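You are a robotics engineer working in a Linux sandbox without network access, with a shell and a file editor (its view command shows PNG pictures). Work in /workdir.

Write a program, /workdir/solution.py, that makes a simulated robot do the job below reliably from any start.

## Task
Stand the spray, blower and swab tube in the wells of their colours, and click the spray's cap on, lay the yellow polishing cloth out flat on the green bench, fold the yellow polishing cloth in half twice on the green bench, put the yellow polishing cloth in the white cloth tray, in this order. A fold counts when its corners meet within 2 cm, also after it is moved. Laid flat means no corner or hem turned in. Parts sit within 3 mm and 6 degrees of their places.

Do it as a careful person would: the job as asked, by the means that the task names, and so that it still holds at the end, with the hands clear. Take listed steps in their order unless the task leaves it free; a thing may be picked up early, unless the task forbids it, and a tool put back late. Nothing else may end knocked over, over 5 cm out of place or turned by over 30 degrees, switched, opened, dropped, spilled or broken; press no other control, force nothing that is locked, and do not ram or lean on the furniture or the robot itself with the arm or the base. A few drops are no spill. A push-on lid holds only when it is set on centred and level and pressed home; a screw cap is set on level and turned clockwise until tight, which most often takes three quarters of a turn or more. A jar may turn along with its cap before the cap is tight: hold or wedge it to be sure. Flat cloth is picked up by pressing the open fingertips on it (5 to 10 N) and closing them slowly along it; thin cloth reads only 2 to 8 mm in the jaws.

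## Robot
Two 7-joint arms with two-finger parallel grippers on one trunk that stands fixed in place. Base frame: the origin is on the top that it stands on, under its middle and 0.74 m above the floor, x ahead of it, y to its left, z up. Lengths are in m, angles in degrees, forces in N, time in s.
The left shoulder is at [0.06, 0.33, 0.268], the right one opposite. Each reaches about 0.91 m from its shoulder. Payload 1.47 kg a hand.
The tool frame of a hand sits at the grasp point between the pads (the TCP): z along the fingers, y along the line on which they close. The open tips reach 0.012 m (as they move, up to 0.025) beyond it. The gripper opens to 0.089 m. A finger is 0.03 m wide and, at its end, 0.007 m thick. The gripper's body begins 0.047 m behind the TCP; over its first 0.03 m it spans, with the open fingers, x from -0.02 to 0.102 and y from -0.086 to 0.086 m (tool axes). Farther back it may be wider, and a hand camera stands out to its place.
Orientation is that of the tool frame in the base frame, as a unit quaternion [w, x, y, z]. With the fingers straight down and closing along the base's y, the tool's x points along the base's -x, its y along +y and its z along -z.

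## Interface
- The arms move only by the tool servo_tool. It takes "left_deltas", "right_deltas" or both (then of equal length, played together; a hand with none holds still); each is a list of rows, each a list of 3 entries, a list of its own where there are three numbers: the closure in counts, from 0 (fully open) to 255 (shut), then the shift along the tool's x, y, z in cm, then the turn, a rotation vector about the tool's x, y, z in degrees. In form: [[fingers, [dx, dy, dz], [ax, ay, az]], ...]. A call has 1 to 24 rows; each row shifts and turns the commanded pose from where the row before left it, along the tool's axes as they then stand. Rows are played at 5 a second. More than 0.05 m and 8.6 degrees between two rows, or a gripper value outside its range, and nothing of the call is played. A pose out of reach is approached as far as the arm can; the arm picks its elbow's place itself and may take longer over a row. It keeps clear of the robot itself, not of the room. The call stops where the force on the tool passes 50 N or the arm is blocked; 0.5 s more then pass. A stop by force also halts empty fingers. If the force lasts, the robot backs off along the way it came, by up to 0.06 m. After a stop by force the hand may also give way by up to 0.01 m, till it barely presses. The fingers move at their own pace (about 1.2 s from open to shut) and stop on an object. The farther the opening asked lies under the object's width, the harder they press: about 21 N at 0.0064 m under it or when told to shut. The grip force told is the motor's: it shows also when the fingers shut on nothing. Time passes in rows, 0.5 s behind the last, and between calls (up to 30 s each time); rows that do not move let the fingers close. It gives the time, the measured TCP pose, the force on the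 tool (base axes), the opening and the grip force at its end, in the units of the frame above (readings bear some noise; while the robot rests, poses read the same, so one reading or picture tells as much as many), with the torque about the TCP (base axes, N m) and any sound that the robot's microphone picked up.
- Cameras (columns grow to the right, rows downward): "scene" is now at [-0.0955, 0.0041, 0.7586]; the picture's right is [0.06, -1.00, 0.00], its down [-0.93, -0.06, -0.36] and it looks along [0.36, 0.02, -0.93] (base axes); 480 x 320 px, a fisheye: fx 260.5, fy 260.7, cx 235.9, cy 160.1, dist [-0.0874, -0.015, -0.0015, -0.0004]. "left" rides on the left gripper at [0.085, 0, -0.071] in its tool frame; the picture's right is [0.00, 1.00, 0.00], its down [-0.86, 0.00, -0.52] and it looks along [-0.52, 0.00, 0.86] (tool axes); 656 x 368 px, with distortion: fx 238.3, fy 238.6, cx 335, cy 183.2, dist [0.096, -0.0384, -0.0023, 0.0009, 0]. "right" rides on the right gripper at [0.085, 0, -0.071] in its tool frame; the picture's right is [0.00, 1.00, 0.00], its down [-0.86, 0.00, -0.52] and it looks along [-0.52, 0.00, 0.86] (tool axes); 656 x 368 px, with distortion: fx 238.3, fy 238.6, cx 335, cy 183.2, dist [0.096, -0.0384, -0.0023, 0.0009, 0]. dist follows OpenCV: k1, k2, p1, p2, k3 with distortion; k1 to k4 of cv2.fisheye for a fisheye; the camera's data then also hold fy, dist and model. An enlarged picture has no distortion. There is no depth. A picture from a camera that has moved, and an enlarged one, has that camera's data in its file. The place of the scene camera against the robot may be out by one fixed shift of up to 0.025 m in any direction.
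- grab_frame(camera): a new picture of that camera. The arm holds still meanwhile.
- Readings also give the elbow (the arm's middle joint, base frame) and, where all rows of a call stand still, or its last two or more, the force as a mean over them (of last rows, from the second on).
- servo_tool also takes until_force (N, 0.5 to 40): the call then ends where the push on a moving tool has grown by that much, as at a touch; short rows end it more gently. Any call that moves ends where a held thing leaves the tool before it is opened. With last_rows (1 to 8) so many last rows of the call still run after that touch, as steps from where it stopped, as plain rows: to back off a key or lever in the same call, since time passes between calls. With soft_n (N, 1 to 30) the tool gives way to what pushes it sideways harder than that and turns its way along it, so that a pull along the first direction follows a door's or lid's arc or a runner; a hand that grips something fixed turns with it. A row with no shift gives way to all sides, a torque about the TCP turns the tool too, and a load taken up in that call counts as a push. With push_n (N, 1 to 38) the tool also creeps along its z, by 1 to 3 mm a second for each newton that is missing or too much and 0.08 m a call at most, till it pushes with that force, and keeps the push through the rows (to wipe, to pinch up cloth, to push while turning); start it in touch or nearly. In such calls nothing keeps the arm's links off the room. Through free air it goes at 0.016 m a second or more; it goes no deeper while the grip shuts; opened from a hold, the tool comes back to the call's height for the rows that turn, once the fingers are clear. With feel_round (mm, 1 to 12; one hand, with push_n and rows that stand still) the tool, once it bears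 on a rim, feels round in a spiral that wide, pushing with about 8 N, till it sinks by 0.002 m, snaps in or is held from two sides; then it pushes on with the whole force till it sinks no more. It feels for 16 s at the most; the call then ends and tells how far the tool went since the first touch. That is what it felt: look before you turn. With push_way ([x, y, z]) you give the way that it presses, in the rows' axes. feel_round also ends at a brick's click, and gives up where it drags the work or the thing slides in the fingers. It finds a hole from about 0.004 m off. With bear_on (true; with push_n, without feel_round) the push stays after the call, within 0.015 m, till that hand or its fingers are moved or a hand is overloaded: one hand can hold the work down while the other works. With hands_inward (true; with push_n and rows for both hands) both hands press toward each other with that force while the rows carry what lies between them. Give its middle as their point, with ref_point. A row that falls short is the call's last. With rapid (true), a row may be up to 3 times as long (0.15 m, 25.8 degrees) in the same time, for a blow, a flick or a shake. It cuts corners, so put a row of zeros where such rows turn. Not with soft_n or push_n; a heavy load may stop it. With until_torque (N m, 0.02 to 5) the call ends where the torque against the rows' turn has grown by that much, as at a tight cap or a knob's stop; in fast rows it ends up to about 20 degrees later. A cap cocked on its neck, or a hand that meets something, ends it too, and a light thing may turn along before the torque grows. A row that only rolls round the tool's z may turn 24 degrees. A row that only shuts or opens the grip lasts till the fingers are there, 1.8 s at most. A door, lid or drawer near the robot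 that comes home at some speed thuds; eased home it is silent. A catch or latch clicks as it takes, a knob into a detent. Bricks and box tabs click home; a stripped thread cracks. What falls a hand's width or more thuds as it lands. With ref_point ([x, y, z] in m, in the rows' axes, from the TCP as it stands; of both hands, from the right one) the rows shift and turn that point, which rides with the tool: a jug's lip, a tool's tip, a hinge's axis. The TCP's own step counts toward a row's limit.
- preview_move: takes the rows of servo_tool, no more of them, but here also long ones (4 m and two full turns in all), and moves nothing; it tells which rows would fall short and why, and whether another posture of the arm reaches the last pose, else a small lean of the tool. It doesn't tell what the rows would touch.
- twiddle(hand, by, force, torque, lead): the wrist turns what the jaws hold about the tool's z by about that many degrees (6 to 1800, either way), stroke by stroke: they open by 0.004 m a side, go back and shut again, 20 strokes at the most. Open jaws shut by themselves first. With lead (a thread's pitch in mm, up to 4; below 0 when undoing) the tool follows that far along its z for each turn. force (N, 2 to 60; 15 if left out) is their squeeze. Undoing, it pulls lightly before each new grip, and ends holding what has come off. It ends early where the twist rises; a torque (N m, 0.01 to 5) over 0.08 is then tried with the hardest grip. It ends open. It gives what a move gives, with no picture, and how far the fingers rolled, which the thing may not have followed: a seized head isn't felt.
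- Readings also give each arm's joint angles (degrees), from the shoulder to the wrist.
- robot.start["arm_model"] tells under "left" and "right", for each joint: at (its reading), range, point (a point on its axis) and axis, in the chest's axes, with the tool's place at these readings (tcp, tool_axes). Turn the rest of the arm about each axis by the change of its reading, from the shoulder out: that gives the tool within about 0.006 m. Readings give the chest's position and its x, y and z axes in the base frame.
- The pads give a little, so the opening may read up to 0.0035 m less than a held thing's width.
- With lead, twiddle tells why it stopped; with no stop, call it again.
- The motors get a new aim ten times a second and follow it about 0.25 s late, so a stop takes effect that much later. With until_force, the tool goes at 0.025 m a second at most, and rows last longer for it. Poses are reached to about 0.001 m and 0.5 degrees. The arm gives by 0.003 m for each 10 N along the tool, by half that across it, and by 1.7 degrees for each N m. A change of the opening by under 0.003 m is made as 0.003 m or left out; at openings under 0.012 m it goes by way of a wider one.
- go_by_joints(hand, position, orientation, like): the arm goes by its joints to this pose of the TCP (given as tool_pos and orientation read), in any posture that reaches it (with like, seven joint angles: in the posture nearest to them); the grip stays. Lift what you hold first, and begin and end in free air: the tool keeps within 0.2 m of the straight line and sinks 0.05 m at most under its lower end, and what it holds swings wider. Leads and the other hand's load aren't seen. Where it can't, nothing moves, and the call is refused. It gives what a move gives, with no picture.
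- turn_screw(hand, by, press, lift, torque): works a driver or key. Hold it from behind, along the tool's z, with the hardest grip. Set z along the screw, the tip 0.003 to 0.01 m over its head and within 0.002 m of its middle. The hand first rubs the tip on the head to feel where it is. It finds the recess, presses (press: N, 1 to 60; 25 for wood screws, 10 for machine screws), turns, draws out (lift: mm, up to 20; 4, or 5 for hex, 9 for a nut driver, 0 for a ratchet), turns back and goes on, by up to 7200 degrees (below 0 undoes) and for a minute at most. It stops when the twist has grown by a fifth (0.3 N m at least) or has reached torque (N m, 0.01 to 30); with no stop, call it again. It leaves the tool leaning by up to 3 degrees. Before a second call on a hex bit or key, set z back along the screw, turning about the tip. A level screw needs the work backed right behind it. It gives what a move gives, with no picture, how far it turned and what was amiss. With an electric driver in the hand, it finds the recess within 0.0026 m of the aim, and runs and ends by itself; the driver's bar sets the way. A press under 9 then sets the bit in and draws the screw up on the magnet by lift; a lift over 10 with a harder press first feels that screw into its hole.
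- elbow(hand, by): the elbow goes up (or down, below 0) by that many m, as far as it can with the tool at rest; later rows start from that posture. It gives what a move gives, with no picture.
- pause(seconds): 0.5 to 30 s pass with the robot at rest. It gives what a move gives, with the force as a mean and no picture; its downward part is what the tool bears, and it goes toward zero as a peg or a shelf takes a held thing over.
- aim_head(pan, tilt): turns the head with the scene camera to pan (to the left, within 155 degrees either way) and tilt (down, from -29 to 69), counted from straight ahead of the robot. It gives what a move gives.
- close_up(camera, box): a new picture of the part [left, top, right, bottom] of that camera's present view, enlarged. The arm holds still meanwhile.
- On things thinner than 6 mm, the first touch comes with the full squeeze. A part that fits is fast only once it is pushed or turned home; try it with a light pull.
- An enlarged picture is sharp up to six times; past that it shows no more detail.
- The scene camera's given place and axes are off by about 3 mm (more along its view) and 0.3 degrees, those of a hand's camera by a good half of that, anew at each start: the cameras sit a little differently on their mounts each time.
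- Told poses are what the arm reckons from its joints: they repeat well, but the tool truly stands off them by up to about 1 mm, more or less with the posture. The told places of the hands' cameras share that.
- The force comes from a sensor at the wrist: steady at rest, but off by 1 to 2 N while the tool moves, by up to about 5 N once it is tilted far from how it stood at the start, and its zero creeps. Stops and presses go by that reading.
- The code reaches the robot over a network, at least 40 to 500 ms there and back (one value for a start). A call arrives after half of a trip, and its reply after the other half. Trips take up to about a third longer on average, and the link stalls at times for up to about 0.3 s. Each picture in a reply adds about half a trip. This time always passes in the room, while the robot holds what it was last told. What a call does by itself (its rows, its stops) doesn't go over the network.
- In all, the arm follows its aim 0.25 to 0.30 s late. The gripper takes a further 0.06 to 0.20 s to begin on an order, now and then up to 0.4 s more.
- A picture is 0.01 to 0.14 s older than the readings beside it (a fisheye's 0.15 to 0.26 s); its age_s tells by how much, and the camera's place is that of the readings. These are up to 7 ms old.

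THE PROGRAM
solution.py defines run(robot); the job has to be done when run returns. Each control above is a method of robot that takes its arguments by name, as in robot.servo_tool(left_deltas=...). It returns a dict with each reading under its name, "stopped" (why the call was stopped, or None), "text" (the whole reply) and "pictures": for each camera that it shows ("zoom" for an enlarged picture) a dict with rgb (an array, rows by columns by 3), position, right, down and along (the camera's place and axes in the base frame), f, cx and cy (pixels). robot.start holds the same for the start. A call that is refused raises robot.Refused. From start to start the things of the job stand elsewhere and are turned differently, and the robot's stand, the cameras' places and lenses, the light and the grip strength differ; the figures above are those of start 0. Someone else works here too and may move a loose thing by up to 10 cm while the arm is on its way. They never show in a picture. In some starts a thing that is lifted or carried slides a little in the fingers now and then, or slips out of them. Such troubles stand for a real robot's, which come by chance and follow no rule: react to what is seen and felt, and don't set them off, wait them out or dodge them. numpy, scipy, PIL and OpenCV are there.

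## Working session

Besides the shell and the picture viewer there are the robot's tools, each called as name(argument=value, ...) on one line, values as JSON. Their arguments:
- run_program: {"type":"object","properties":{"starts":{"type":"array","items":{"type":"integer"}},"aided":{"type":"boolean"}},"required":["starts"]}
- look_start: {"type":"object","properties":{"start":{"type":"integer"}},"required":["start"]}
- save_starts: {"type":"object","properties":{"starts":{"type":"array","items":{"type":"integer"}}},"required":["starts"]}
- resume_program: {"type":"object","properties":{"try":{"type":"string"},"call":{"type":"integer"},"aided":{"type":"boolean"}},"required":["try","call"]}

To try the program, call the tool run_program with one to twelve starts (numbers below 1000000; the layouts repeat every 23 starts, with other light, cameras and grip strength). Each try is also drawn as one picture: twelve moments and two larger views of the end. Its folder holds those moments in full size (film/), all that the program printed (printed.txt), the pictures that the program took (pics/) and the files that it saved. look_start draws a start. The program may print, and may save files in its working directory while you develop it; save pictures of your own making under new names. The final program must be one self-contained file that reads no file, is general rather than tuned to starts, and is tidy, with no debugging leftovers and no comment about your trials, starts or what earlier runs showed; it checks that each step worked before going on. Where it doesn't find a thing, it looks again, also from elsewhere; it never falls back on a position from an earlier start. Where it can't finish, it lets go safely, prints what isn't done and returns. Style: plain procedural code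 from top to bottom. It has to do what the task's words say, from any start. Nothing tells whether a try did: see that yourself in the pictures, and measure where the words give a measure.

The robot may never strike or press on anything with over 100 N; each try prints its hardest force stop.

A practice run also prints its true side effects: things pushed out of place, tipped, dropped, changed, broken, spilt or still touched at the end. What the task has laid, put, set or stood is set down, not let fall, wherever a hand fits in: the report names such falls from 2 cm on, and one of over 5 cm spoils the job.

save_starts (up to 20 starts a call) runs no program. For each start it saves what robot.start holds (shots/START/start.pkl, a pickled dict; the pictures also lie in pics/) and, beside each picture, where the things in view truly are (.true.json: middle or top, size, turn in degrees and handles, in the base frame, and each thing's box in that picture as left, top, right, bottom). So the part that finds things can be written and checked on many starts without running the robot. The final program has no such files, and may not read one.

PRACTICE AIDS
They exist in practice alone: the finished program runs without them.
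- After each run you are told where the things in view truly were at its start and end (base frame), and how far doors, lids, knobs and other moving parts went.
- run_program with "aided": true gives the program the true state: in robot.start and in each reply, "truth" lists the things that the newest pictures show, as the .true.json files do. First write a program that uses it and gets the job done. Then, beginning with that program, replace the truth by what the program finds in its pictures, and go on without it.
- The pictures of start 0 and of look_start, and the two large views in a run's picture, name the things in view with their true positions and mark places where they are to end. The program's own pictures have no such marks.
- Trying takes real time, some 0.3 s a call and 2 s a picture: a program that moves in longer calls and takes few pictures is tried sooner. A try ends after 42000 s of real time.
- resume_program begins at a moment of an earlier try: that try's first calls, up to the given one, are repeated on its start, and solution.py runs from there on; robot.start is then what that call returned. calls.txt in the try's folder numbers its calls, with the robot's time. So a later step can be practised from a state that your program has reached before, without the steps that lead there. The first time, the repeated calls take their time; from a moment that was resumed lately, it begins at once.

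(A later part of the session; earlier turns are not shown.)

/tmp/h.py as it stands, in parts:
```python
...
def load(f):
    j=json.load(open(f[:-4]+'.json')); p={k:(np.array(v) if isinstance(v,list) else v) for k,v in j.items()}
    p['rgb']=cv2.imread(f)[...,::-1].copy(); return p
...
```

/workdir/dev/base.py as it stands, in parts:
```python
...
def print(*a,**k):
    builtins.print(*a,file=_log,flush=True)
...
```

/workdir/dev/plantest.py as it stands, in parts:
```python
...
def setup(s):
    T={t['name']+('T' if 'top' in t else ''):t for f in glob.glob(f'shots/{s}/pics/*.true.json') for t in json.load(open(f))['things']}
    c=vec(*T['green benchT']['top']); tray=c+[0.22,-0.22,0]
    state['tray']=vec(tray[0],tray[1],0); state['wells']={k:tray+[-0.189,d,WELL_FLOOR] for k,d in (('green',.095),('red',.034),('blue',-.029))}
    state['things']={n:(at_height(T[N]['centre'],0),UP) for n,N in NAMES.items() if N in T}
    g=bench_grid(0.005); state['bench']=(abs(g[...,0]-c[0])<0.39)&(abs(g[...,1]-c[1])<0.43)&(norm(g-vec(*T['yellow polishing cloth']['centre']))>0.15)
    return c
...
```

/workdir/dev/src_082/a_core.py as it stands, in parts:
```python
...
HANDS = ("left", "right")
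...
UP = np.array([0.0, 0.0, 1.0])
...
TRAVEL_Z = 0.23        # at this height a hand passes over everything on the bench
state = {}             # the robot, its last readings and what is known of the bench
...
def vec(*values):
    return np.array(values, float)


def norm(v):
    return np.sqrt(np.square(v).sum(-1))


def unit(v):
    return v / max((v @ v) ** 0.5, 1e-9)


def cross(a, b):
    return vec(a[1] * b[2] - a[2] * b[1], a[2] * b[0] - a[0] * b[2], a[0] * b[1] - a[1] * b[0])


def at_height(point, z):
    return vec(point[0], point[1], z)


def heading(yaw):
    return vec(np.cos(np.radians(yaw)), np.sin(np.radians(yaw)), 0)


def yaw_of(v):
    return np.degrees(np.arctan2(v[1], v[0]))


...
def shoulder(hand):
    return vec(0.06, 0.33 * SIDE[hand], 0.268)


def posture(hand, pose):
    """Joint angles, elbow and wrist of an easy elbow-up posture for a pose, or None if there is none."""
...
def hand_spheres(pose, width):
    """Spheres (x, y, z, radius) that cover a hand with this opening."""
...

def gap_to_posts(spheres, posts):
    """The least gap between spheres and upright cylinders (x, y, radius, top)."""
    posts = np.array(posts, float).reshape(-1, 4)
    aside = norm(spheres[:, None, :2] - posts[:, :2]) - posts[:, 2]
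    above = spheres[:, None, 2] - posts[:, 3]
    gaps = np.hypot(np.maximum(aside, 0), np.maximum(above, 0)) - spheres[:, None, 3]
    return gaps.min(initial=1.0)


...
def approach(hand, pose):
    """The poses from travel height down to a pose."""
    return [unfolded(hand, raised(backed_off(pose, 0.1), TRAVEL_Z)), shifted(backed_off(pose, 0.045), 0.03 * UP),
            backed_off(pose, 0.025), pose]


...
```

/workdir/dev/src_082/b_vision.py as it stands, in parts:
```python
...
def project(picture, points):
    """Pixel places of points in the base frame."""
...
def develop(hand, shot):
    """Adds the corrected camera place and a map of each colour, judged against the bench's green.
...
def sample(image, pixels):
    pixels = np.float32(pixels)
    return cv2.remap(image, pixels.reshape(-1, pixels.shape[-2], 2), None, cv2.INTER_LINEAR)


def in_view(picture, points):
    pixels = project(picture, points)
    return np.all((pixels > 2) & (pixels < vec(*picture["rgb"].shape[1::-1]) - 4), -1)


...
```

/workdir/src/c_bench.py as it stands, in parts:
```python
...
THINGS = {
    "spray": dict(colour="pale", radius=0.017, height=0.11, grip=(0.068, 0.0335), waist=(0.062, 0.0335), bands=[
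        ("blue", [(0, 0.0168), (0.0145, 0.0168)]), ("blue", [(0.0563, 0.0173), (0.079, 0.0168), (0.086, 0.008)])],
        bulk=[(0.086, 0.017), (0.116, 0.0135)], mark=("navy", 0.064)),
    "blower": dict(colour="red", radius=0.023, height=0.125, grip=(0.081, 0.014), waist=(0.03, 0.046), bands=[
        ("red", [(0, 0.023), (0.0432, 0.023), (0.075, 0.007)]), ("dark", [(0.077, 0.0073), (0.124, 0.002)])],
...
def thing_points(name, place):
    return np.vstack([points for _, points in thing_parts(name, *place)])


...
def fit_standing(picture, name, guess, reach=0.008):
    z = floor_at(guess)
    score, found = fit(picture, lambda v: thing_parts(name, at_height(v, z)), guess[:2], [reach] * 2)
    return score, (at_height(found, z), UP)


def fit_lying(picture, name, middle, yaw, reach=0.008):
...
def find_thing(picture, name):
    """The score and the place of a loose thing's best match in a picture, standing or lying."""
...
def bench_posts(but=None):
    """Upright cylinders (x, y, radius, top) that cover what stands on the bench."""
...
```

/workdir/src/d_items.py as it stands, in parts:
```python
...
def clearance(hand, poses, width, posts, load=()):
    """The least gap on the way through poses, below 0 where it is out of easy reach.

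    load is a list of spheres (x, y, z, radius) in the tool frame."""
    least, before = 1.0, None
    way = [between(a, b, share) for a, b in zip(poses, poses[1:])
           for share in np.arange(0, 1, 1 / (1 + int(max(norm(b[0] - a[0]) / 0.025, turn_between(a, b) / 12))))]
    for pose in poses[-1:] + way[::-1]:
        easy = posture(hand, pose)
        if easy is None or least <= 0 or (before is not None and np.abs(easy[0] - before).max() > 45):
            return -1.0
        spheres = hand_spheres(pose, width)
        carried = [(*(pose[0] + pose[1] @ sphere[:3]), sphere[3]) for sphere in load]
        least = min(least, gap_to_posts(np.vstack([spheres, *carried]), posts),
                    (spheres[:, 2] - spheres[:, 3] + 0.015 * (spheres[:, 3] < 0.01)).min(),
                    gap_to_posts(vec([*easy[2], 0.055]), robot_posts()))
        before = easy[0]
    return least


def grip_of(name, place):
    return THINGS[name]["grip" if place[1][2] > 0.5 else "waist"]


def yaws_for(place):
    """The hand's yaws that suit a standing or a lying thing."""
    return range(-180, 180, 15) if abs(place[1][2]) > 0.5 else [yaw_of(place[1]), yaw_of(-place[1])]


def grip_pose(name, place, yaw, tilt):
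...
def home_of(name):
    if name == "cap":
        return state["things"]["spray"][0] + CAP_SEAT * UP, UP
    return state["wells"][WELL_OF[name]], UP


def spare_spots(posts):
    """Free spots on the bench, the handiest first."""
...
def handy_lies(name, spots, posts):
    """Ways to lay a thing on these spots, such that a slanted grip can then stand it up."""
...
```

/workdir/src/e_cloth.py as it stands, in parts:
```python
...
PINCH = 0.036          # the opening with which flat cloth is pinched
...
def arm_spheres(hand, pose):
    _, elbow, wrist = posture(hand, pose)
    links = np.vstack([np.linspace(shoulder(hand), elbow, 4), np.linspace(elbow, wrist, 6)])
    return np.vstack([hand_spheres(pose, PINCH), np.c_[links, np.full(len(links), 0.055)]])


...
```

View /tmp/caps.png

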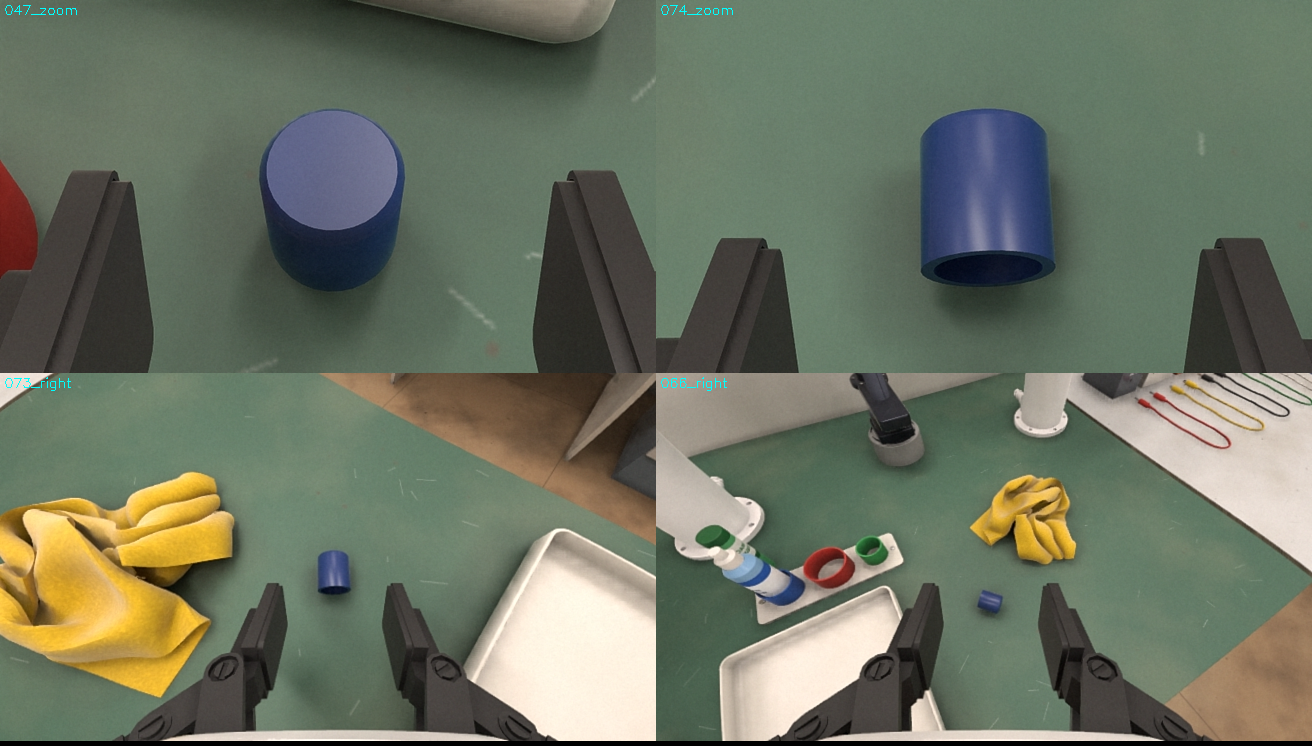

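```bash
cd /workdir; cp -r src dev/src_085; python3 - <<'P'
import re
p='src/d_items.py'; s=open(p).read()
old=s[s.index("        spheres = hand_spheres(pose, width)\n"):s.index("        before = easy[0]\n")]
new='''        spheres, forearm = hand_spheres(pose, width), link_spheres(easy[2], easy[1])
        carried = [(*(pose[0] + pose[1] @ sphere[:3]), sphere[3]) for sphere in load]
        least = min(least, gap_to_posts(np.vstack([spheres, *carried, forearm[0]]), posts),
                    gap_to_posts(forearm[1:3], posts[posts[:, 3] < TRAVEL_Z]),
                    (spheres[:, 2] - spheres[:, 3] + 0.015 * (spheres[:, 3] < 0.01)).min())
'''
s=s.replace(old,new); open(p,'w').write(s)
p='src/a_core.py'; s=open(p).read()
s=s.replace('''def gap_to_posts(spheres, posts):''','''def link_spheres(start, end):
    """Spheres that cover a link of an arm."""
    return np.c_[np.linspace(start, end, 6), np.full(6, 0.055)]


def gap_to_posts(spheres, posts):''')
open(p,'w').write(s)
p='src/e_cloth.py'; s=open(p).read()
s=s.replace('''    links = np.vstack([np.linspace(shoulder(hand), elbow, 4), np.linspace(elbow, wrist, 6)])
    return np.vstack([hand_spheres(pose, PINCH), np.c_[links, np.full(len(links), 0.055)]])''','''    return np.vstack([hand_spheres(pose, PINCH), link_spheres(shoulder(hand), elbow), link_spheres(elbow, wrist)])''')
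open(p,'w').write(s)
P
cat > /tmp/t.py <<'P'
exec(open('/workdir/dev/off.py').read())
pose=grip_pose('cap',(vec(0.4162, 0.006, 0.0135),vec(-0.752, -0.6591, 0.0)),41,55) if state.update(wells={},tray=vec(.43,-.22,0)) is None else 0
for p in approach('right',pose):
    j,e,w=posture('right',p); print(p[0],j,e,w, [round(gap_to_posts(s[None],[(0.24,-0.251,.017,.091),(0.24,-0.251,.0135,.121)]),3) for s in link_spheres(w,e)])
P
python3 /tmp/t.py; tail -3 runs/085_start22/calls.txt | cut -c1-300; (python3 dev/plantest.py std > /tmp/std.txt &  python3 dev/plantest.py lie 1 > /tmp/lie1.txt; wait); cat /tmp/std.txt /tmp/lie1.txt | cut -c1-230
```

```text
[0.4152 0.024  0.23  ] [ 52.4748  -6.6291   0.     155.6998  22.3463 -25.2268 -13.7339] [ 0.0712 -0.3155  0.5651] [ 0.2189 -0.1231  0.3111] [np.float64(0.168), np.float64(0.202), np.float64(0.248), np.float64(0.301), np.float64(0.359), np.float64(0.42)]
[ 0.3641 -0.0394  0.0853] [ 46.8523  23.5002   0.     167.5837   5.2077 -66.0324   1.3198] [ 0.1728 -0.2096  0.5158] [ 0.1798 -0.2022  0.1647] [np.float64(0.023), np.float64(0.076), np.float64(0.14), np.float64(0.207), np.float64(0.276), np.float64(0.345)]
[ 0.3765 -0.0286  0.0438] [ 46.1437  36.1396   0.     160.4891   4.3849 -71.5716   1.7232] [ 0.2091 -0.1748  0.4737] [ 0.1927 -0.1919  0.1233] [np.float64(0.007), np.float64(0.041), np.float64(0.101), np.float64(0.167), np.float64(0.235), np.float64(0.304)]
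[ 0.392  -0.0152  0.0295] [ 45.7239  39.7342   0.     155.5954   4.0495 -70.2847   1.5028] [ 0.219  -0.167   0.4598] [ 0.2079 -0.1783  0.1089] [np.float64(0.01), np.float64(0.034), np.float64(0.09), np.float64(0.155), np.float64(0.223), np.float64(0.292)]
57 104.2 s grab_frame
58 104.8 s close_up
59 106.6 s servo_tool
0 [[('r', 15, -40, 15)], [('r', 45, -10, 45)], [('r', 45, 0, 75)], [('r', 0, -20, 0)]] 2
1 [[('r', 15, -20, 15)], [('r', 60, -30, 60)], [('r', 45, 0, 75)], [('r', 15, -20, 15)]] 2
2 [[('r', -15, -30, -15)], [('r', 30, -20, 30)], [('r', 45, -10, 75)], [('r', 60, -30, 60)]] 2
3 [[('r', 15, -20, 15)], [('r', 45, -10, 45)], [('r', 45, -10, 75)], [('r', -45, -30, -30)]] 2
4 [[('r', 0, -30, 0)], [('r', 45, -10, 45)], [('r', -60, -40, 75)], [('r', 75, -20, 45)]] 2
5 [[('r', 15, -20, 15)], [('r', 30, -30, 30)], [('r', 15, -20, 75)], [('r', 60, -20, 60)]] 2
6 [[('r', 30, -10, 30)], [('r', 45, -10, 75)]] 1
7 [[('r', 60, -48, 60)], [('r', 15, -30, 15)], [('r', 30, -20, 75)], [('r', -60, -40, -15)]] 2
8 [[('r', 30, -30, 30)], [('r', 45, -10, 45)], [('r', 45, 0, 75)], [('r', 90, -30, 90)]] 2
9 [[('r', 60, -40, 60)], [('r', 45, -20, 45)], [('r', 0, -20, 75)], [('r', 45, -40, 45)]] 2
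10 [[('r', 15, -20, 15)], [('r', 45, -10, 45)], [('r', 45, -10, 75)], [('r', 15, -20, 15)]] 2
11 [[('r', 45, -30, 45)], [('r', 45, -10, 45)], [('r', 60, -10, 75)], [('r', -15, -30, -15)]] 2
12 [[('r', 30, -20, 30)], [('r', 15, -40, 15)], [('r', 45, 0, 75)], [('r', 15, -20, 15)]] 2
13 [[('r', 45, -40, 45)], [('r', 0, -20, 30)], [('r', 45, -10, 75)], [('r', 15, -20, 15)]] 2
14 [[('r', 45, -40, 45)], [('r', 45, -10, 45)], [('r', 15, -20, 75)], [('r', 75, -20, 45)]] 2
15 [[('r', 30, -20, 30)], [('r', 15, -20, 30)], [('r', 60, -10, 75)], [('r', 105, -20, 45)]] 2
16 [[('r', 30, -10, 30)], [('r', 60, -10, 75)]] 1
17 [[('r', 60, -40, 60)], [('r', 45, -10, 45)], [('r', 0, -30, 75)], [('r', 0, -20, 15)]] 1
18 [[('r', 0, -40, 0)], [('r', 30, -20, 30)], [('r', 45, -20, 75)], [('r', -15, -30, -15)]] 2
19 [[('r', 75, -30, 75)], [('r', 45, -10, 45)], [('r', 45, 0, 75)], [('r', 0, -30, 0)]] 2
20 [[('r', 15, -20, 15)], [('r', 45, -10, 45)], [('r', 0, -20, 75)], [('r', -90, -20, 15)]] 2
21 [[('r', 15, -20, 15)], [('r', 60, -30, 60)], [('r', 45, -10, 75)], [('r', -15, -30, -15)]] 2
22 [[('r', 15, -20, 15)], [('r', 45, -10, 45)], [('r', 105, -40, 90)], [('r', 60, -20, 45)]] 2
10 spray [ 0.3  -0.39] 163 gap 0.008 [('r', -17, -20, 38, [0.51, 0.02], 'lie'), ('r', 38, 45, 15, [0.14, 0.14], 'up'), ('r', 45, -20, 45)] 2
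11 blower [ 0.39 -0.4 ] 73 gap 0.009 [('r', 73, -30, 150, [0.44, 0.02], 'up'), ('r', 45, -10, 45)] 3
11 swab tube [ 0.52 -0.38] 175 gap 0.043 ['FAIL'] 4
2 spray [ 0.18 -0.38] -11 gap 0.004 ['FAIL'] 0
22 blower [ 0.43 -0.4 ] -53 gap 0.011 [('r', -53, -30, -60, [0.44, -0.01], 'up'), ('r', 45, -10, 45)] 3
4 swab tube [ 0.18 -0.34] -177 gap 0.009 ['FAIL'] 0
13 cap [ 0.36 -0.38] 53 gap 0.039 ['FAIL'] 6
12 spray [ 0.18 -0.21] -44 gap 0.012 [('l', -44, 0, -161, [0.52, -0.17], 'lie'), ('r', 19, 45, 15, [0.08, 0.17], 'up'), ('r', 0, -20, 15)] 3
18 blower [ 0.49 -0.46] 94 gap 0.011 [('r', 94, -30, 150, [0.41, -0.04], 'up'), ('r', 45, -20, 45)] 3
12 swab tube [ 0.25 -0.34] 137 gap 0.07 [('r', -43, -30, 19, [0.51, -0.18], 'lie'), ('r', 19, 55, 15, [0.47, -0.16], 'up'), ('r', 75, 0, 75)] 2
9 cap [-0.07 -0.18] 155 gap 0.111 [('l', 155, -30, 105, [-0.19, 0.05], 'up'), ('r', 120, 0, 120, [-0.19, 0.05], 'up'), ('r', 120, 0, 120, [-0.19, 0.05], 'up'), ('r', 120, 0, 120, [-0.19, 0.05], 'up'), ('r', 120, 0, 120, [-0.19, 0.
20 spray [ 0.56 -0.39] -109 gap 0.011 [('r', -109, -20, -60, [0.44, 0.02], 'up'), ('r', 30, -20, 30)] 4
19 blower [ 0.34 -0.33] 152 gap 0.012 [('r', -28, 0, 70, [0.22, 0.11], 'lie'), ('r', 70, 45, 75, [0.47, -0.16], 'up'), ('r', 45, -10, 45)] 3
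11 swab tube [ 0.54 -0.38] -145 gap 0.023 [('r', -145, -20, -60, [0.44, 0.02], 'up'), ('r', 75, -10, 75)] 2
15 cap [ 0.13 -0.25] -180 gap 0.024 ['FAIL'] 3
12 spray [ 0.17 -0.21] 106 gap 0.032 [('r', 106, -36, 135, [0.47, -0.16], 'up'), ('r', 30, -20, 30)] 2
1 blower [ 0.22 -0.29] 140 gap 0.046 [('l', -40, 0, 45, [0.48, 0.09], 'lie'), ('r', 45, 55, 75, [0.38, 0.02], 'up'), ('r', 60, 0, 60)] 3
22 swab tube [ 0.14 -0.26] -21 gap 0.013 [('l', -21, -20, -135, [0.44, -0.01], 'up'), ('r', 75, -10, 75)] 1
22 cap [ 0.47 -0.38] 137 gap 0.037 [('l', 137, -36, -150, [0.44, -0.01], 'up'), ('r', 30, -20, 30)] 4
7 spray [ 0.23 -0.44] 0 gap 0.005 ['FAIL'] 0
8 blower [ 0.28 -0.32] 131 gap 0.028 [('r', -49, -20, 76, [0.19, 0.17], 'lie'), ('r', 76, 55, 30, [0.17, 0.14], 'up'), ('r', 60, 0, 60)] 3
21 swab tube [ 0.37 -0.4 ] 80 gap 0.026 [('r', 80, -20, 150, [0.41, -0.01], 'up'), ('r', 75, -10, 75)] 4
17 cap [ 0.2  -0.24] -96 gap 0.009 ['FAIL'] 2
```

```bash
cd /workdir; python3 - <<'P'
p='src/d_items.py'; s=open(p).read()
s=s.replace("gap_to_posts(forearm[1:3], posts[posts[:, 3] < TRAVEL_Z]),","gap_to_posts(forearm[:3], posts[posts[:, 3] < TRAVEL_Z]) - 0.02,")
open(p,'w').write(s)
P
cat > /tmp/t.py <<'P'
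import sys; sys.argv=['x','none']
exec(open('/workdir/dev/plantest.py').read())
for s,n,mid,yaw in ((11,'swab tube',(.52,-.38),175),(13,'cap',(.36,-.38),53),(15,'cap',(.13,-.25),180),(17,'cap',(.2,-.24),-96)):
    c=setup(s)
    for m in list(THINGS)[:list(THINGS).index(n)]: state['things'][m]=home_of(m)
    th=THINGS[n]; u=heading(yaw); mid=vec(*mid,th['radius']); pl=(mid-u*th['height']/2,u)
    if s==15: pl=(at_height(mid,.03),-UP)
    state['things'][n]=pl; posts=bench_posts(n); w=grip_of(n,pl)[1]; spots=spare_spots(posts)
    print(s,n,c,'spots',[q[:2].round(2).tolist() for q in spots[:24:4]],'lies',[(q[0][:2].round(2).tolist(),round(yaw_of(q[1]))) for q in handy_lies(n,spots[:40],posts)])
    for h in HANDS:
        print(' ',h,[(round(y),t,round(1000*cc)) for t in (0,-20,-30,-36,30,45,55,62) for y in yaws_for(pl) if (cc:=clearance(h,approach(h,grip_pose(n,pl,y,t)),w+.01,posts))>0][:14])
P
python3 /tmp/t.py
```

```text
11 swab tube [0.21 0.   0.  ] spots [[0.41, -0.01], [-0.13, 0.11], [-0.01, 0.14], [0.08, 0.14], [0.44, 0.02], [0.35, -0.01]] lies []
  left []
  right [(-5, 0, 18), (-5, -20, 20), (-5, -30, 20), (-5, 55, 4)]
13 cap [0.21 0.   0.  ] spots [[0.41, -0.01], [-0.13, 0.11], [-0.1, 0.11], [0.05, 0.14], [-0.13, 0.08], [0.41, 0.05]] lies []
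  left [(53, -36, 16), (-127, 45, 13), (-127, 55, 7), (-127, 62, 3)]
  right [(53, 0, 18), (-127, 0, 18), (53, -20, 20), (-127, -20, 20), (53, -30, 18), (-127, -30, 20), (53, -36, 16), (-127, -36, 19), (53, 30, 20), (-127, 30, 18), (-127, 45, 13), (-127, 55, 7), (-127, 62, 3)]
15 cap [0.21 0.   0.  ] spots [[0.41, -0.01], [-0.01, 0.14], [0.02, 0.14], [0.44, -0.22], [0.44, -0.04], [-0.13, 0.14]] lies []
  left [(60, -20, 12), (75, -20, 12), (60, -30, 3), (75, -30, 15), (-90, 55, 11), (-90, 62, 10)]
  right [(60, -30, 3), (75, -30, 15), (90, -30, 11), (75, -36, 15), (90, -36, 10)]
17 cap [0.21 0.   0.  ] spots [[0.41, -0.01], [-0.01, 0.14], [0.08, 0.14], [0.44, 0.02], [0.05, 0.17], [-0.01, 0.17]] lies []
  left []
  right []
```

```bash
cd /workdir; cat > /tmp/t.py <<'P'
exec(open('/workdir/dev/off.py').read())
def hollow(picture, place):
    foot, axis = place
    sight = unit(picture["position"] - foot - 0.015*axis)
    facing = sight @ axis
    end = foot + (facing > 0) * 0.03 * axis
    across = unit(cross(axis, sight))
    blue = sample(np.ascontiguousarray(picture["smooth"][..., 2]), project(picture, [end + np.outer((-0.0117, -0.004, 0, 0.004, 0.0117), across)]))[0]
    return round(facing,2), blue.round(), round(blue[1:4].mean()/blue[[0,-1]].min(),2)
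state.update(wells={},tray=vec(.43,-.22,0),things={})
for o in pickle.load(open('runs/085_start22/caps.pkl','rb')):
    state['mount']={}; state['pose']['right']=(np.zeros(3),np.eye(3)); p=develop('right',o['pic']); pl=o['place']
    s,f=fit_standing(p,'cap',pl[0]+pl[1]*.015,.003); print('stand',s,f,hollow(p,f))
    s,f=fit_lying(p,'cap',pl[0]+pl[1]*.015,yaw_of(pl[1]),.003); print('lie',s,f,hollow(p,f))
    print('find',find_thing(p,'cap'))
import json
for f in ('060','066','071','073'):
    j=json.load(open(f'runs/085_start22/pics/{f}_right.json')); 
    if f=='060': print(j)
    j={k:np.array(v) if isinstance(v,list) else v for k,v in j.items()}; j['rgb']=cv2.imread(f'runs/085_start22/pics/{f}_right.png')[...,::-1]
    state['mount']={}; state['pose']['right']=(np.zeros(3),np.eye(3)); p=develop('right',j)
    print(f,fit_standing(p,'cap',vec(.405,-.004,0),.005),fit_lying(p,'cap',vec(.405,-.004,0),-138,.005))
P
python3 /tmp/t.py
```

```text
stand 0.6540647 (array([ 0.5013, -0.3744,  0.    ]), array([0., 0., 1.])) (np.float64(0.92), array([136., 135., 137., 139., 150.], dtype=float32), np.float32(1.01))
lie 0.1655843 (array([ 0.5025, -0.3874,  0.0135]), array([-0.0891,  0.996 ,  0.    ])) (np.float64(-0.38), array([62., 44., 45., 48., 61.], dtype=float32), np.float32(0.74))
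find (np.float32(0.65412146), (array([ 0.5013, -0.3744,  0.    ]), array([0., 0., 1.])))
stand 0.25840023 (array([ 0.4066, -0.0038,  0.    ]), array([0., 0., 1.])) (np.float64(0.94), array([ 96., 127., 140., 123.,  90.], dtype=float32), np.float32(1.44))
lie 0.62534124 (array([0.4165, 0.0058, 0.0135]), array([-0.7556, -0.655 ,  0.    ])) (np.float64(0.33), array([50., 43., 38., 30., 48.], dtype=float32), np.float32(0.78))
find (np.float32(0.55123425), (array([0.4165, 0.0058, 0.0135]), array([-0.7555, -0.6551,  0.    ])))
{'position': [0.5146, 0.0857, 0.1224], 'right': [0.675, -0.7378, -0.001], 'down': [-0.3796, -0.3486, 0.857], 'along': [-0.6326, -0.5781, -0.5154], 'f': 238.3, 'cx': 335.0, 'cy': 183.2, 'fy': 238.6, 'dist': [0.096, -0.0384, -0.0023, 0.0009, 0], 'model': 'radial', 'age_s': 0.019}
060 (np.float32(0.58988005), (array([ 0.4025, -0.0056,  0.    ]), array([0., 0., 1.]))) (np.float32(0.80167043), (array([0.4129, 0.0029, 0.0135]), array([-0.7572, -0.6531,  0.    ])))
066 (np.float32(0.50448173), (array([ 0.4081, -0.0077,  0.    ]), array([0., 0., 1.]))) (np.float32(0.7742243), (array([0.4165, 0.0035, 0.0135]), array([-0.7787, -0.6274,  0.    ])))
071 (np.float32(0.55258137), (array([ 0.4076, -0.0002,  0.    ]), array([0., 0., 1.]))) (np.float32(0.6878102), (array([0.4166, 0.0064, 0.0135]), array([-0.7619, -0.6477,  0.    ])))
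073 (np.float32(0.6539175), (array([ 0.4048, -0.0039,  0.    ]), array([0., 0., 1.]))) (np.float32(0.7977028), (array([0.4153, 0.0054, 0.0135]), array([-0.7487, -0.6629,  0.    ])))
```

```bash
cd /workdir; cat > /tmp/t.py <<'P'
exec(open('/workdir/dev/off.py').read())
import json
def hollow(picture, place):
    foot, axis = place
    sight = unit(picture["position"] - foot - 0.015*axis)
    facing = sight @ axis
    end = foot + (facing > 0) * 0.03 * axis
    across = unit(cross(axis, sight))
    v = sample(picture["light"], project(picture, [end + np.outer(np.linspace(-0.012,0.012,13), across)]))[0]
    return round(facing,2), (100*v).round(), round(v[3:10].mean()/v[[0,-1]].min(),2)
state.update(wells={},tray=vec(.43,-.22,0),things={})
for o in pickle.load(open('runs/085_start22/caps.pkl','rb')):
    state['mount']={}; state['pose']['right']=(np.zeros(3),np.eye(3)); p=develop('right',o['pic']); pl=o['place']
    s,f=find_thing(p,'cap'); print(s,hollow(p,f))
def load(f):
    j=json.load(open(f)); j={k:np.array(v) if isinstance(v,list) else v for k,v in j.items()}; j['rgb']=cv2.imread(f[:-4]+'png')[...,::-1]
    state['mount']={}; state['pose']['right']=(np.zeros(3),np.eye(3)); return develop('right',j)
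for d in sorted(glob.glob('runs/08[02]_*')):
    s=int(d.split('start')[1])%23
    T={t['name']:t for f in glob.glob(f'shots/{s}/pics/*.true.json') for t in json.load(open(f))['things']}
    if 'spray cap' not in T: continue
    c=at_height(T['spray cap']['centre'],0); out=[]
    for f in sorted(glob.glob(d+'/pics/*.json')):
        n=int(f.split('/')[-1][:3])
        if n>150 or 'true' in f or 'scene' in f or 'left' in f: continue
        j=json.load(open(f)); q=c-j['position']
        if norm(q)>0.45 or unit(q)@j['along']<(0.97 if 'zoom' in f else .8): continue
        p=load(f)
        if not in_view(p,thing_points('cap',(c,UP))).all(): continue
        sc,pl=fit_standing(p,'cap',c,.004)
        if sc<.3: continue
        if 'zoom' in f: out.append(f'Z{sc:.2f}:{hollow(p,pl)[2]:.2f}')
        else: out.append(f"{sc:.2f}/{max(fit_lying(p,'cap',c,y)[0] for y in (0,45,90,135)):.2f}")
    print(d,' '.join(out),flush=True)
P
timeout 500 python3 /tmp/t.py
```

```text
0.65412146 (np.float64(0.92), array([ 71.,  87.,  89.,  90.,  87.,  90.,  91.,  93.,  94.,  98., 101., 103.,  73.], dtype=float32), np.float32(1.29))
0.55123425 (np.float64(0.33), array([36., 16., 17., 19., 22., 19., 19., 14., 13., 12., 11., 13., 35.], dtype=float32), np.float32(0.49))
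runs/080_start10 0.88/0.52 0.59/0.54 0.90/0.52 0.91/0.91 0.91/0.90 0.91/0.88 0.91/0.90 Z0.80:1.01 0.91/0.75 0.90/0.80 Z0.58:1.02
runs/080_start11 0.90/0.91 0.82/0.77 0.91/0.89 0.90/0.90 0.90/0.90 0.88/0.76 0.89/0.67 Z0.65:1.01
runs/080_start12 0.91/0.76 0.91/0.77 Z0.68:1.06
runs/080_start13 0.89/0.54 0.75/0.69 0.90/0.90 0.72/0.73 0.91/0.76 0.90/0.76 Z0.56:1.06
runs/080_start14 0.89/0.49 0.89/0.45 0.88/0.70 0.83/0.69 Z0.52:1.19
runs/080_start15 0.89/0.89 Z0.90:1.05 0.87/0.86 0.53/0.54 Z0.60:1.96 Z0.80:1.21 0.88/0.78 0.65/0.49 Z0.60:1.20
runs/080_start6 0.90/0.89 Z0.90:0.98 0.88/0.89 0.87/0.84 Z0.69:1.02 Z0.80:1.10 0.88/0.78 0.60/0.39 Z0.55:1.61
runs/080_start9 0.90/0.91 0.84/0.83 0.78/0.67 Z0.89:1.15 0.90/0.85 0.86/0.61
runs/082_start16 0.89/0.90 0.88/0.89 0.82/0.84 Z0.70:1.02 0.89/0.77 0.84/0.72 Z0.67:0.80
runs/082_start17 0.89/0.89 0.89/0.84 0.90/0.87 Z0.88:1.11 Z0.42:1.14 0.85/0.67 0.90/0.79 Z0.56:1.06
runs/082_start19 0.60/0.53 0.58/0.49 0.89/0.88 0.59/0.57 0.89/0.88 0.66/0.67 0.89/0.75 0.85/0.76 Z0.68:0.85
runs/082_start20 0.89/0.50 0.88/0.79 0.78/0.81 0.88/0.89 0.82/0.84 0.88/0.89 0.81/0.85 0.88/0.82 0.88/0.86 0.83/0.86 0.64/0.66 Z0.66:0.98 0.86/0.61 0.63/0.40 0.75/0.59 Z0.69:1.31
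runs/082_start21 0.88/0.90 0.89/0.88 0.87/0.85 0.57/0.57 0.62/0.64 0.88/0.77
runs/082_start22 0.86/0.57 0.87/0.68 0.74/0.61 Z0.64:1.32
runs/082_start25 0.90/0.91 0.85/0.79 0.84/0.79 0.83/0.77 Z0.76:0.90 Z0.72:0.91 0.91/0.80 0.90/0.70 Z0.72:1.01
runs/082_start27 0.89/0.72 0.89/0.70 0.72/0.55 Z0.71:1.38 0.88/0.69 0.73/0.57 Z0.72:1.32
runs/082_start30 0.89/0.51 0.89/0.44 0.86/0.80 0.77/0.52
runs/082_start32 0.89/0.91 Z0.89:0.93 0.90/0.85 0.88/0.74 Z0.68:0.95
runs/082_start33 0.55/0.34 0.85/0.77 0.54/0.43 0.87/0.51 0.86/0.43 0.87/0.87 0.86/0.88 0.87/0.80 0.87/0.86 Z0.86:1.02 0.87/0.68 0.87/0.79 Z0.82:1.01
runs/082_start41 0.86/0.89 0.68/0.59 0.51/0.52 Z0.52:1.18 0.68/0.66 0.51/0.52 Z0.51:1.17 0.68/0.58 0.51/0.52 Z0.51:1.16 0.88/0.76 0.89/0.68 Z0.68:1.03
```

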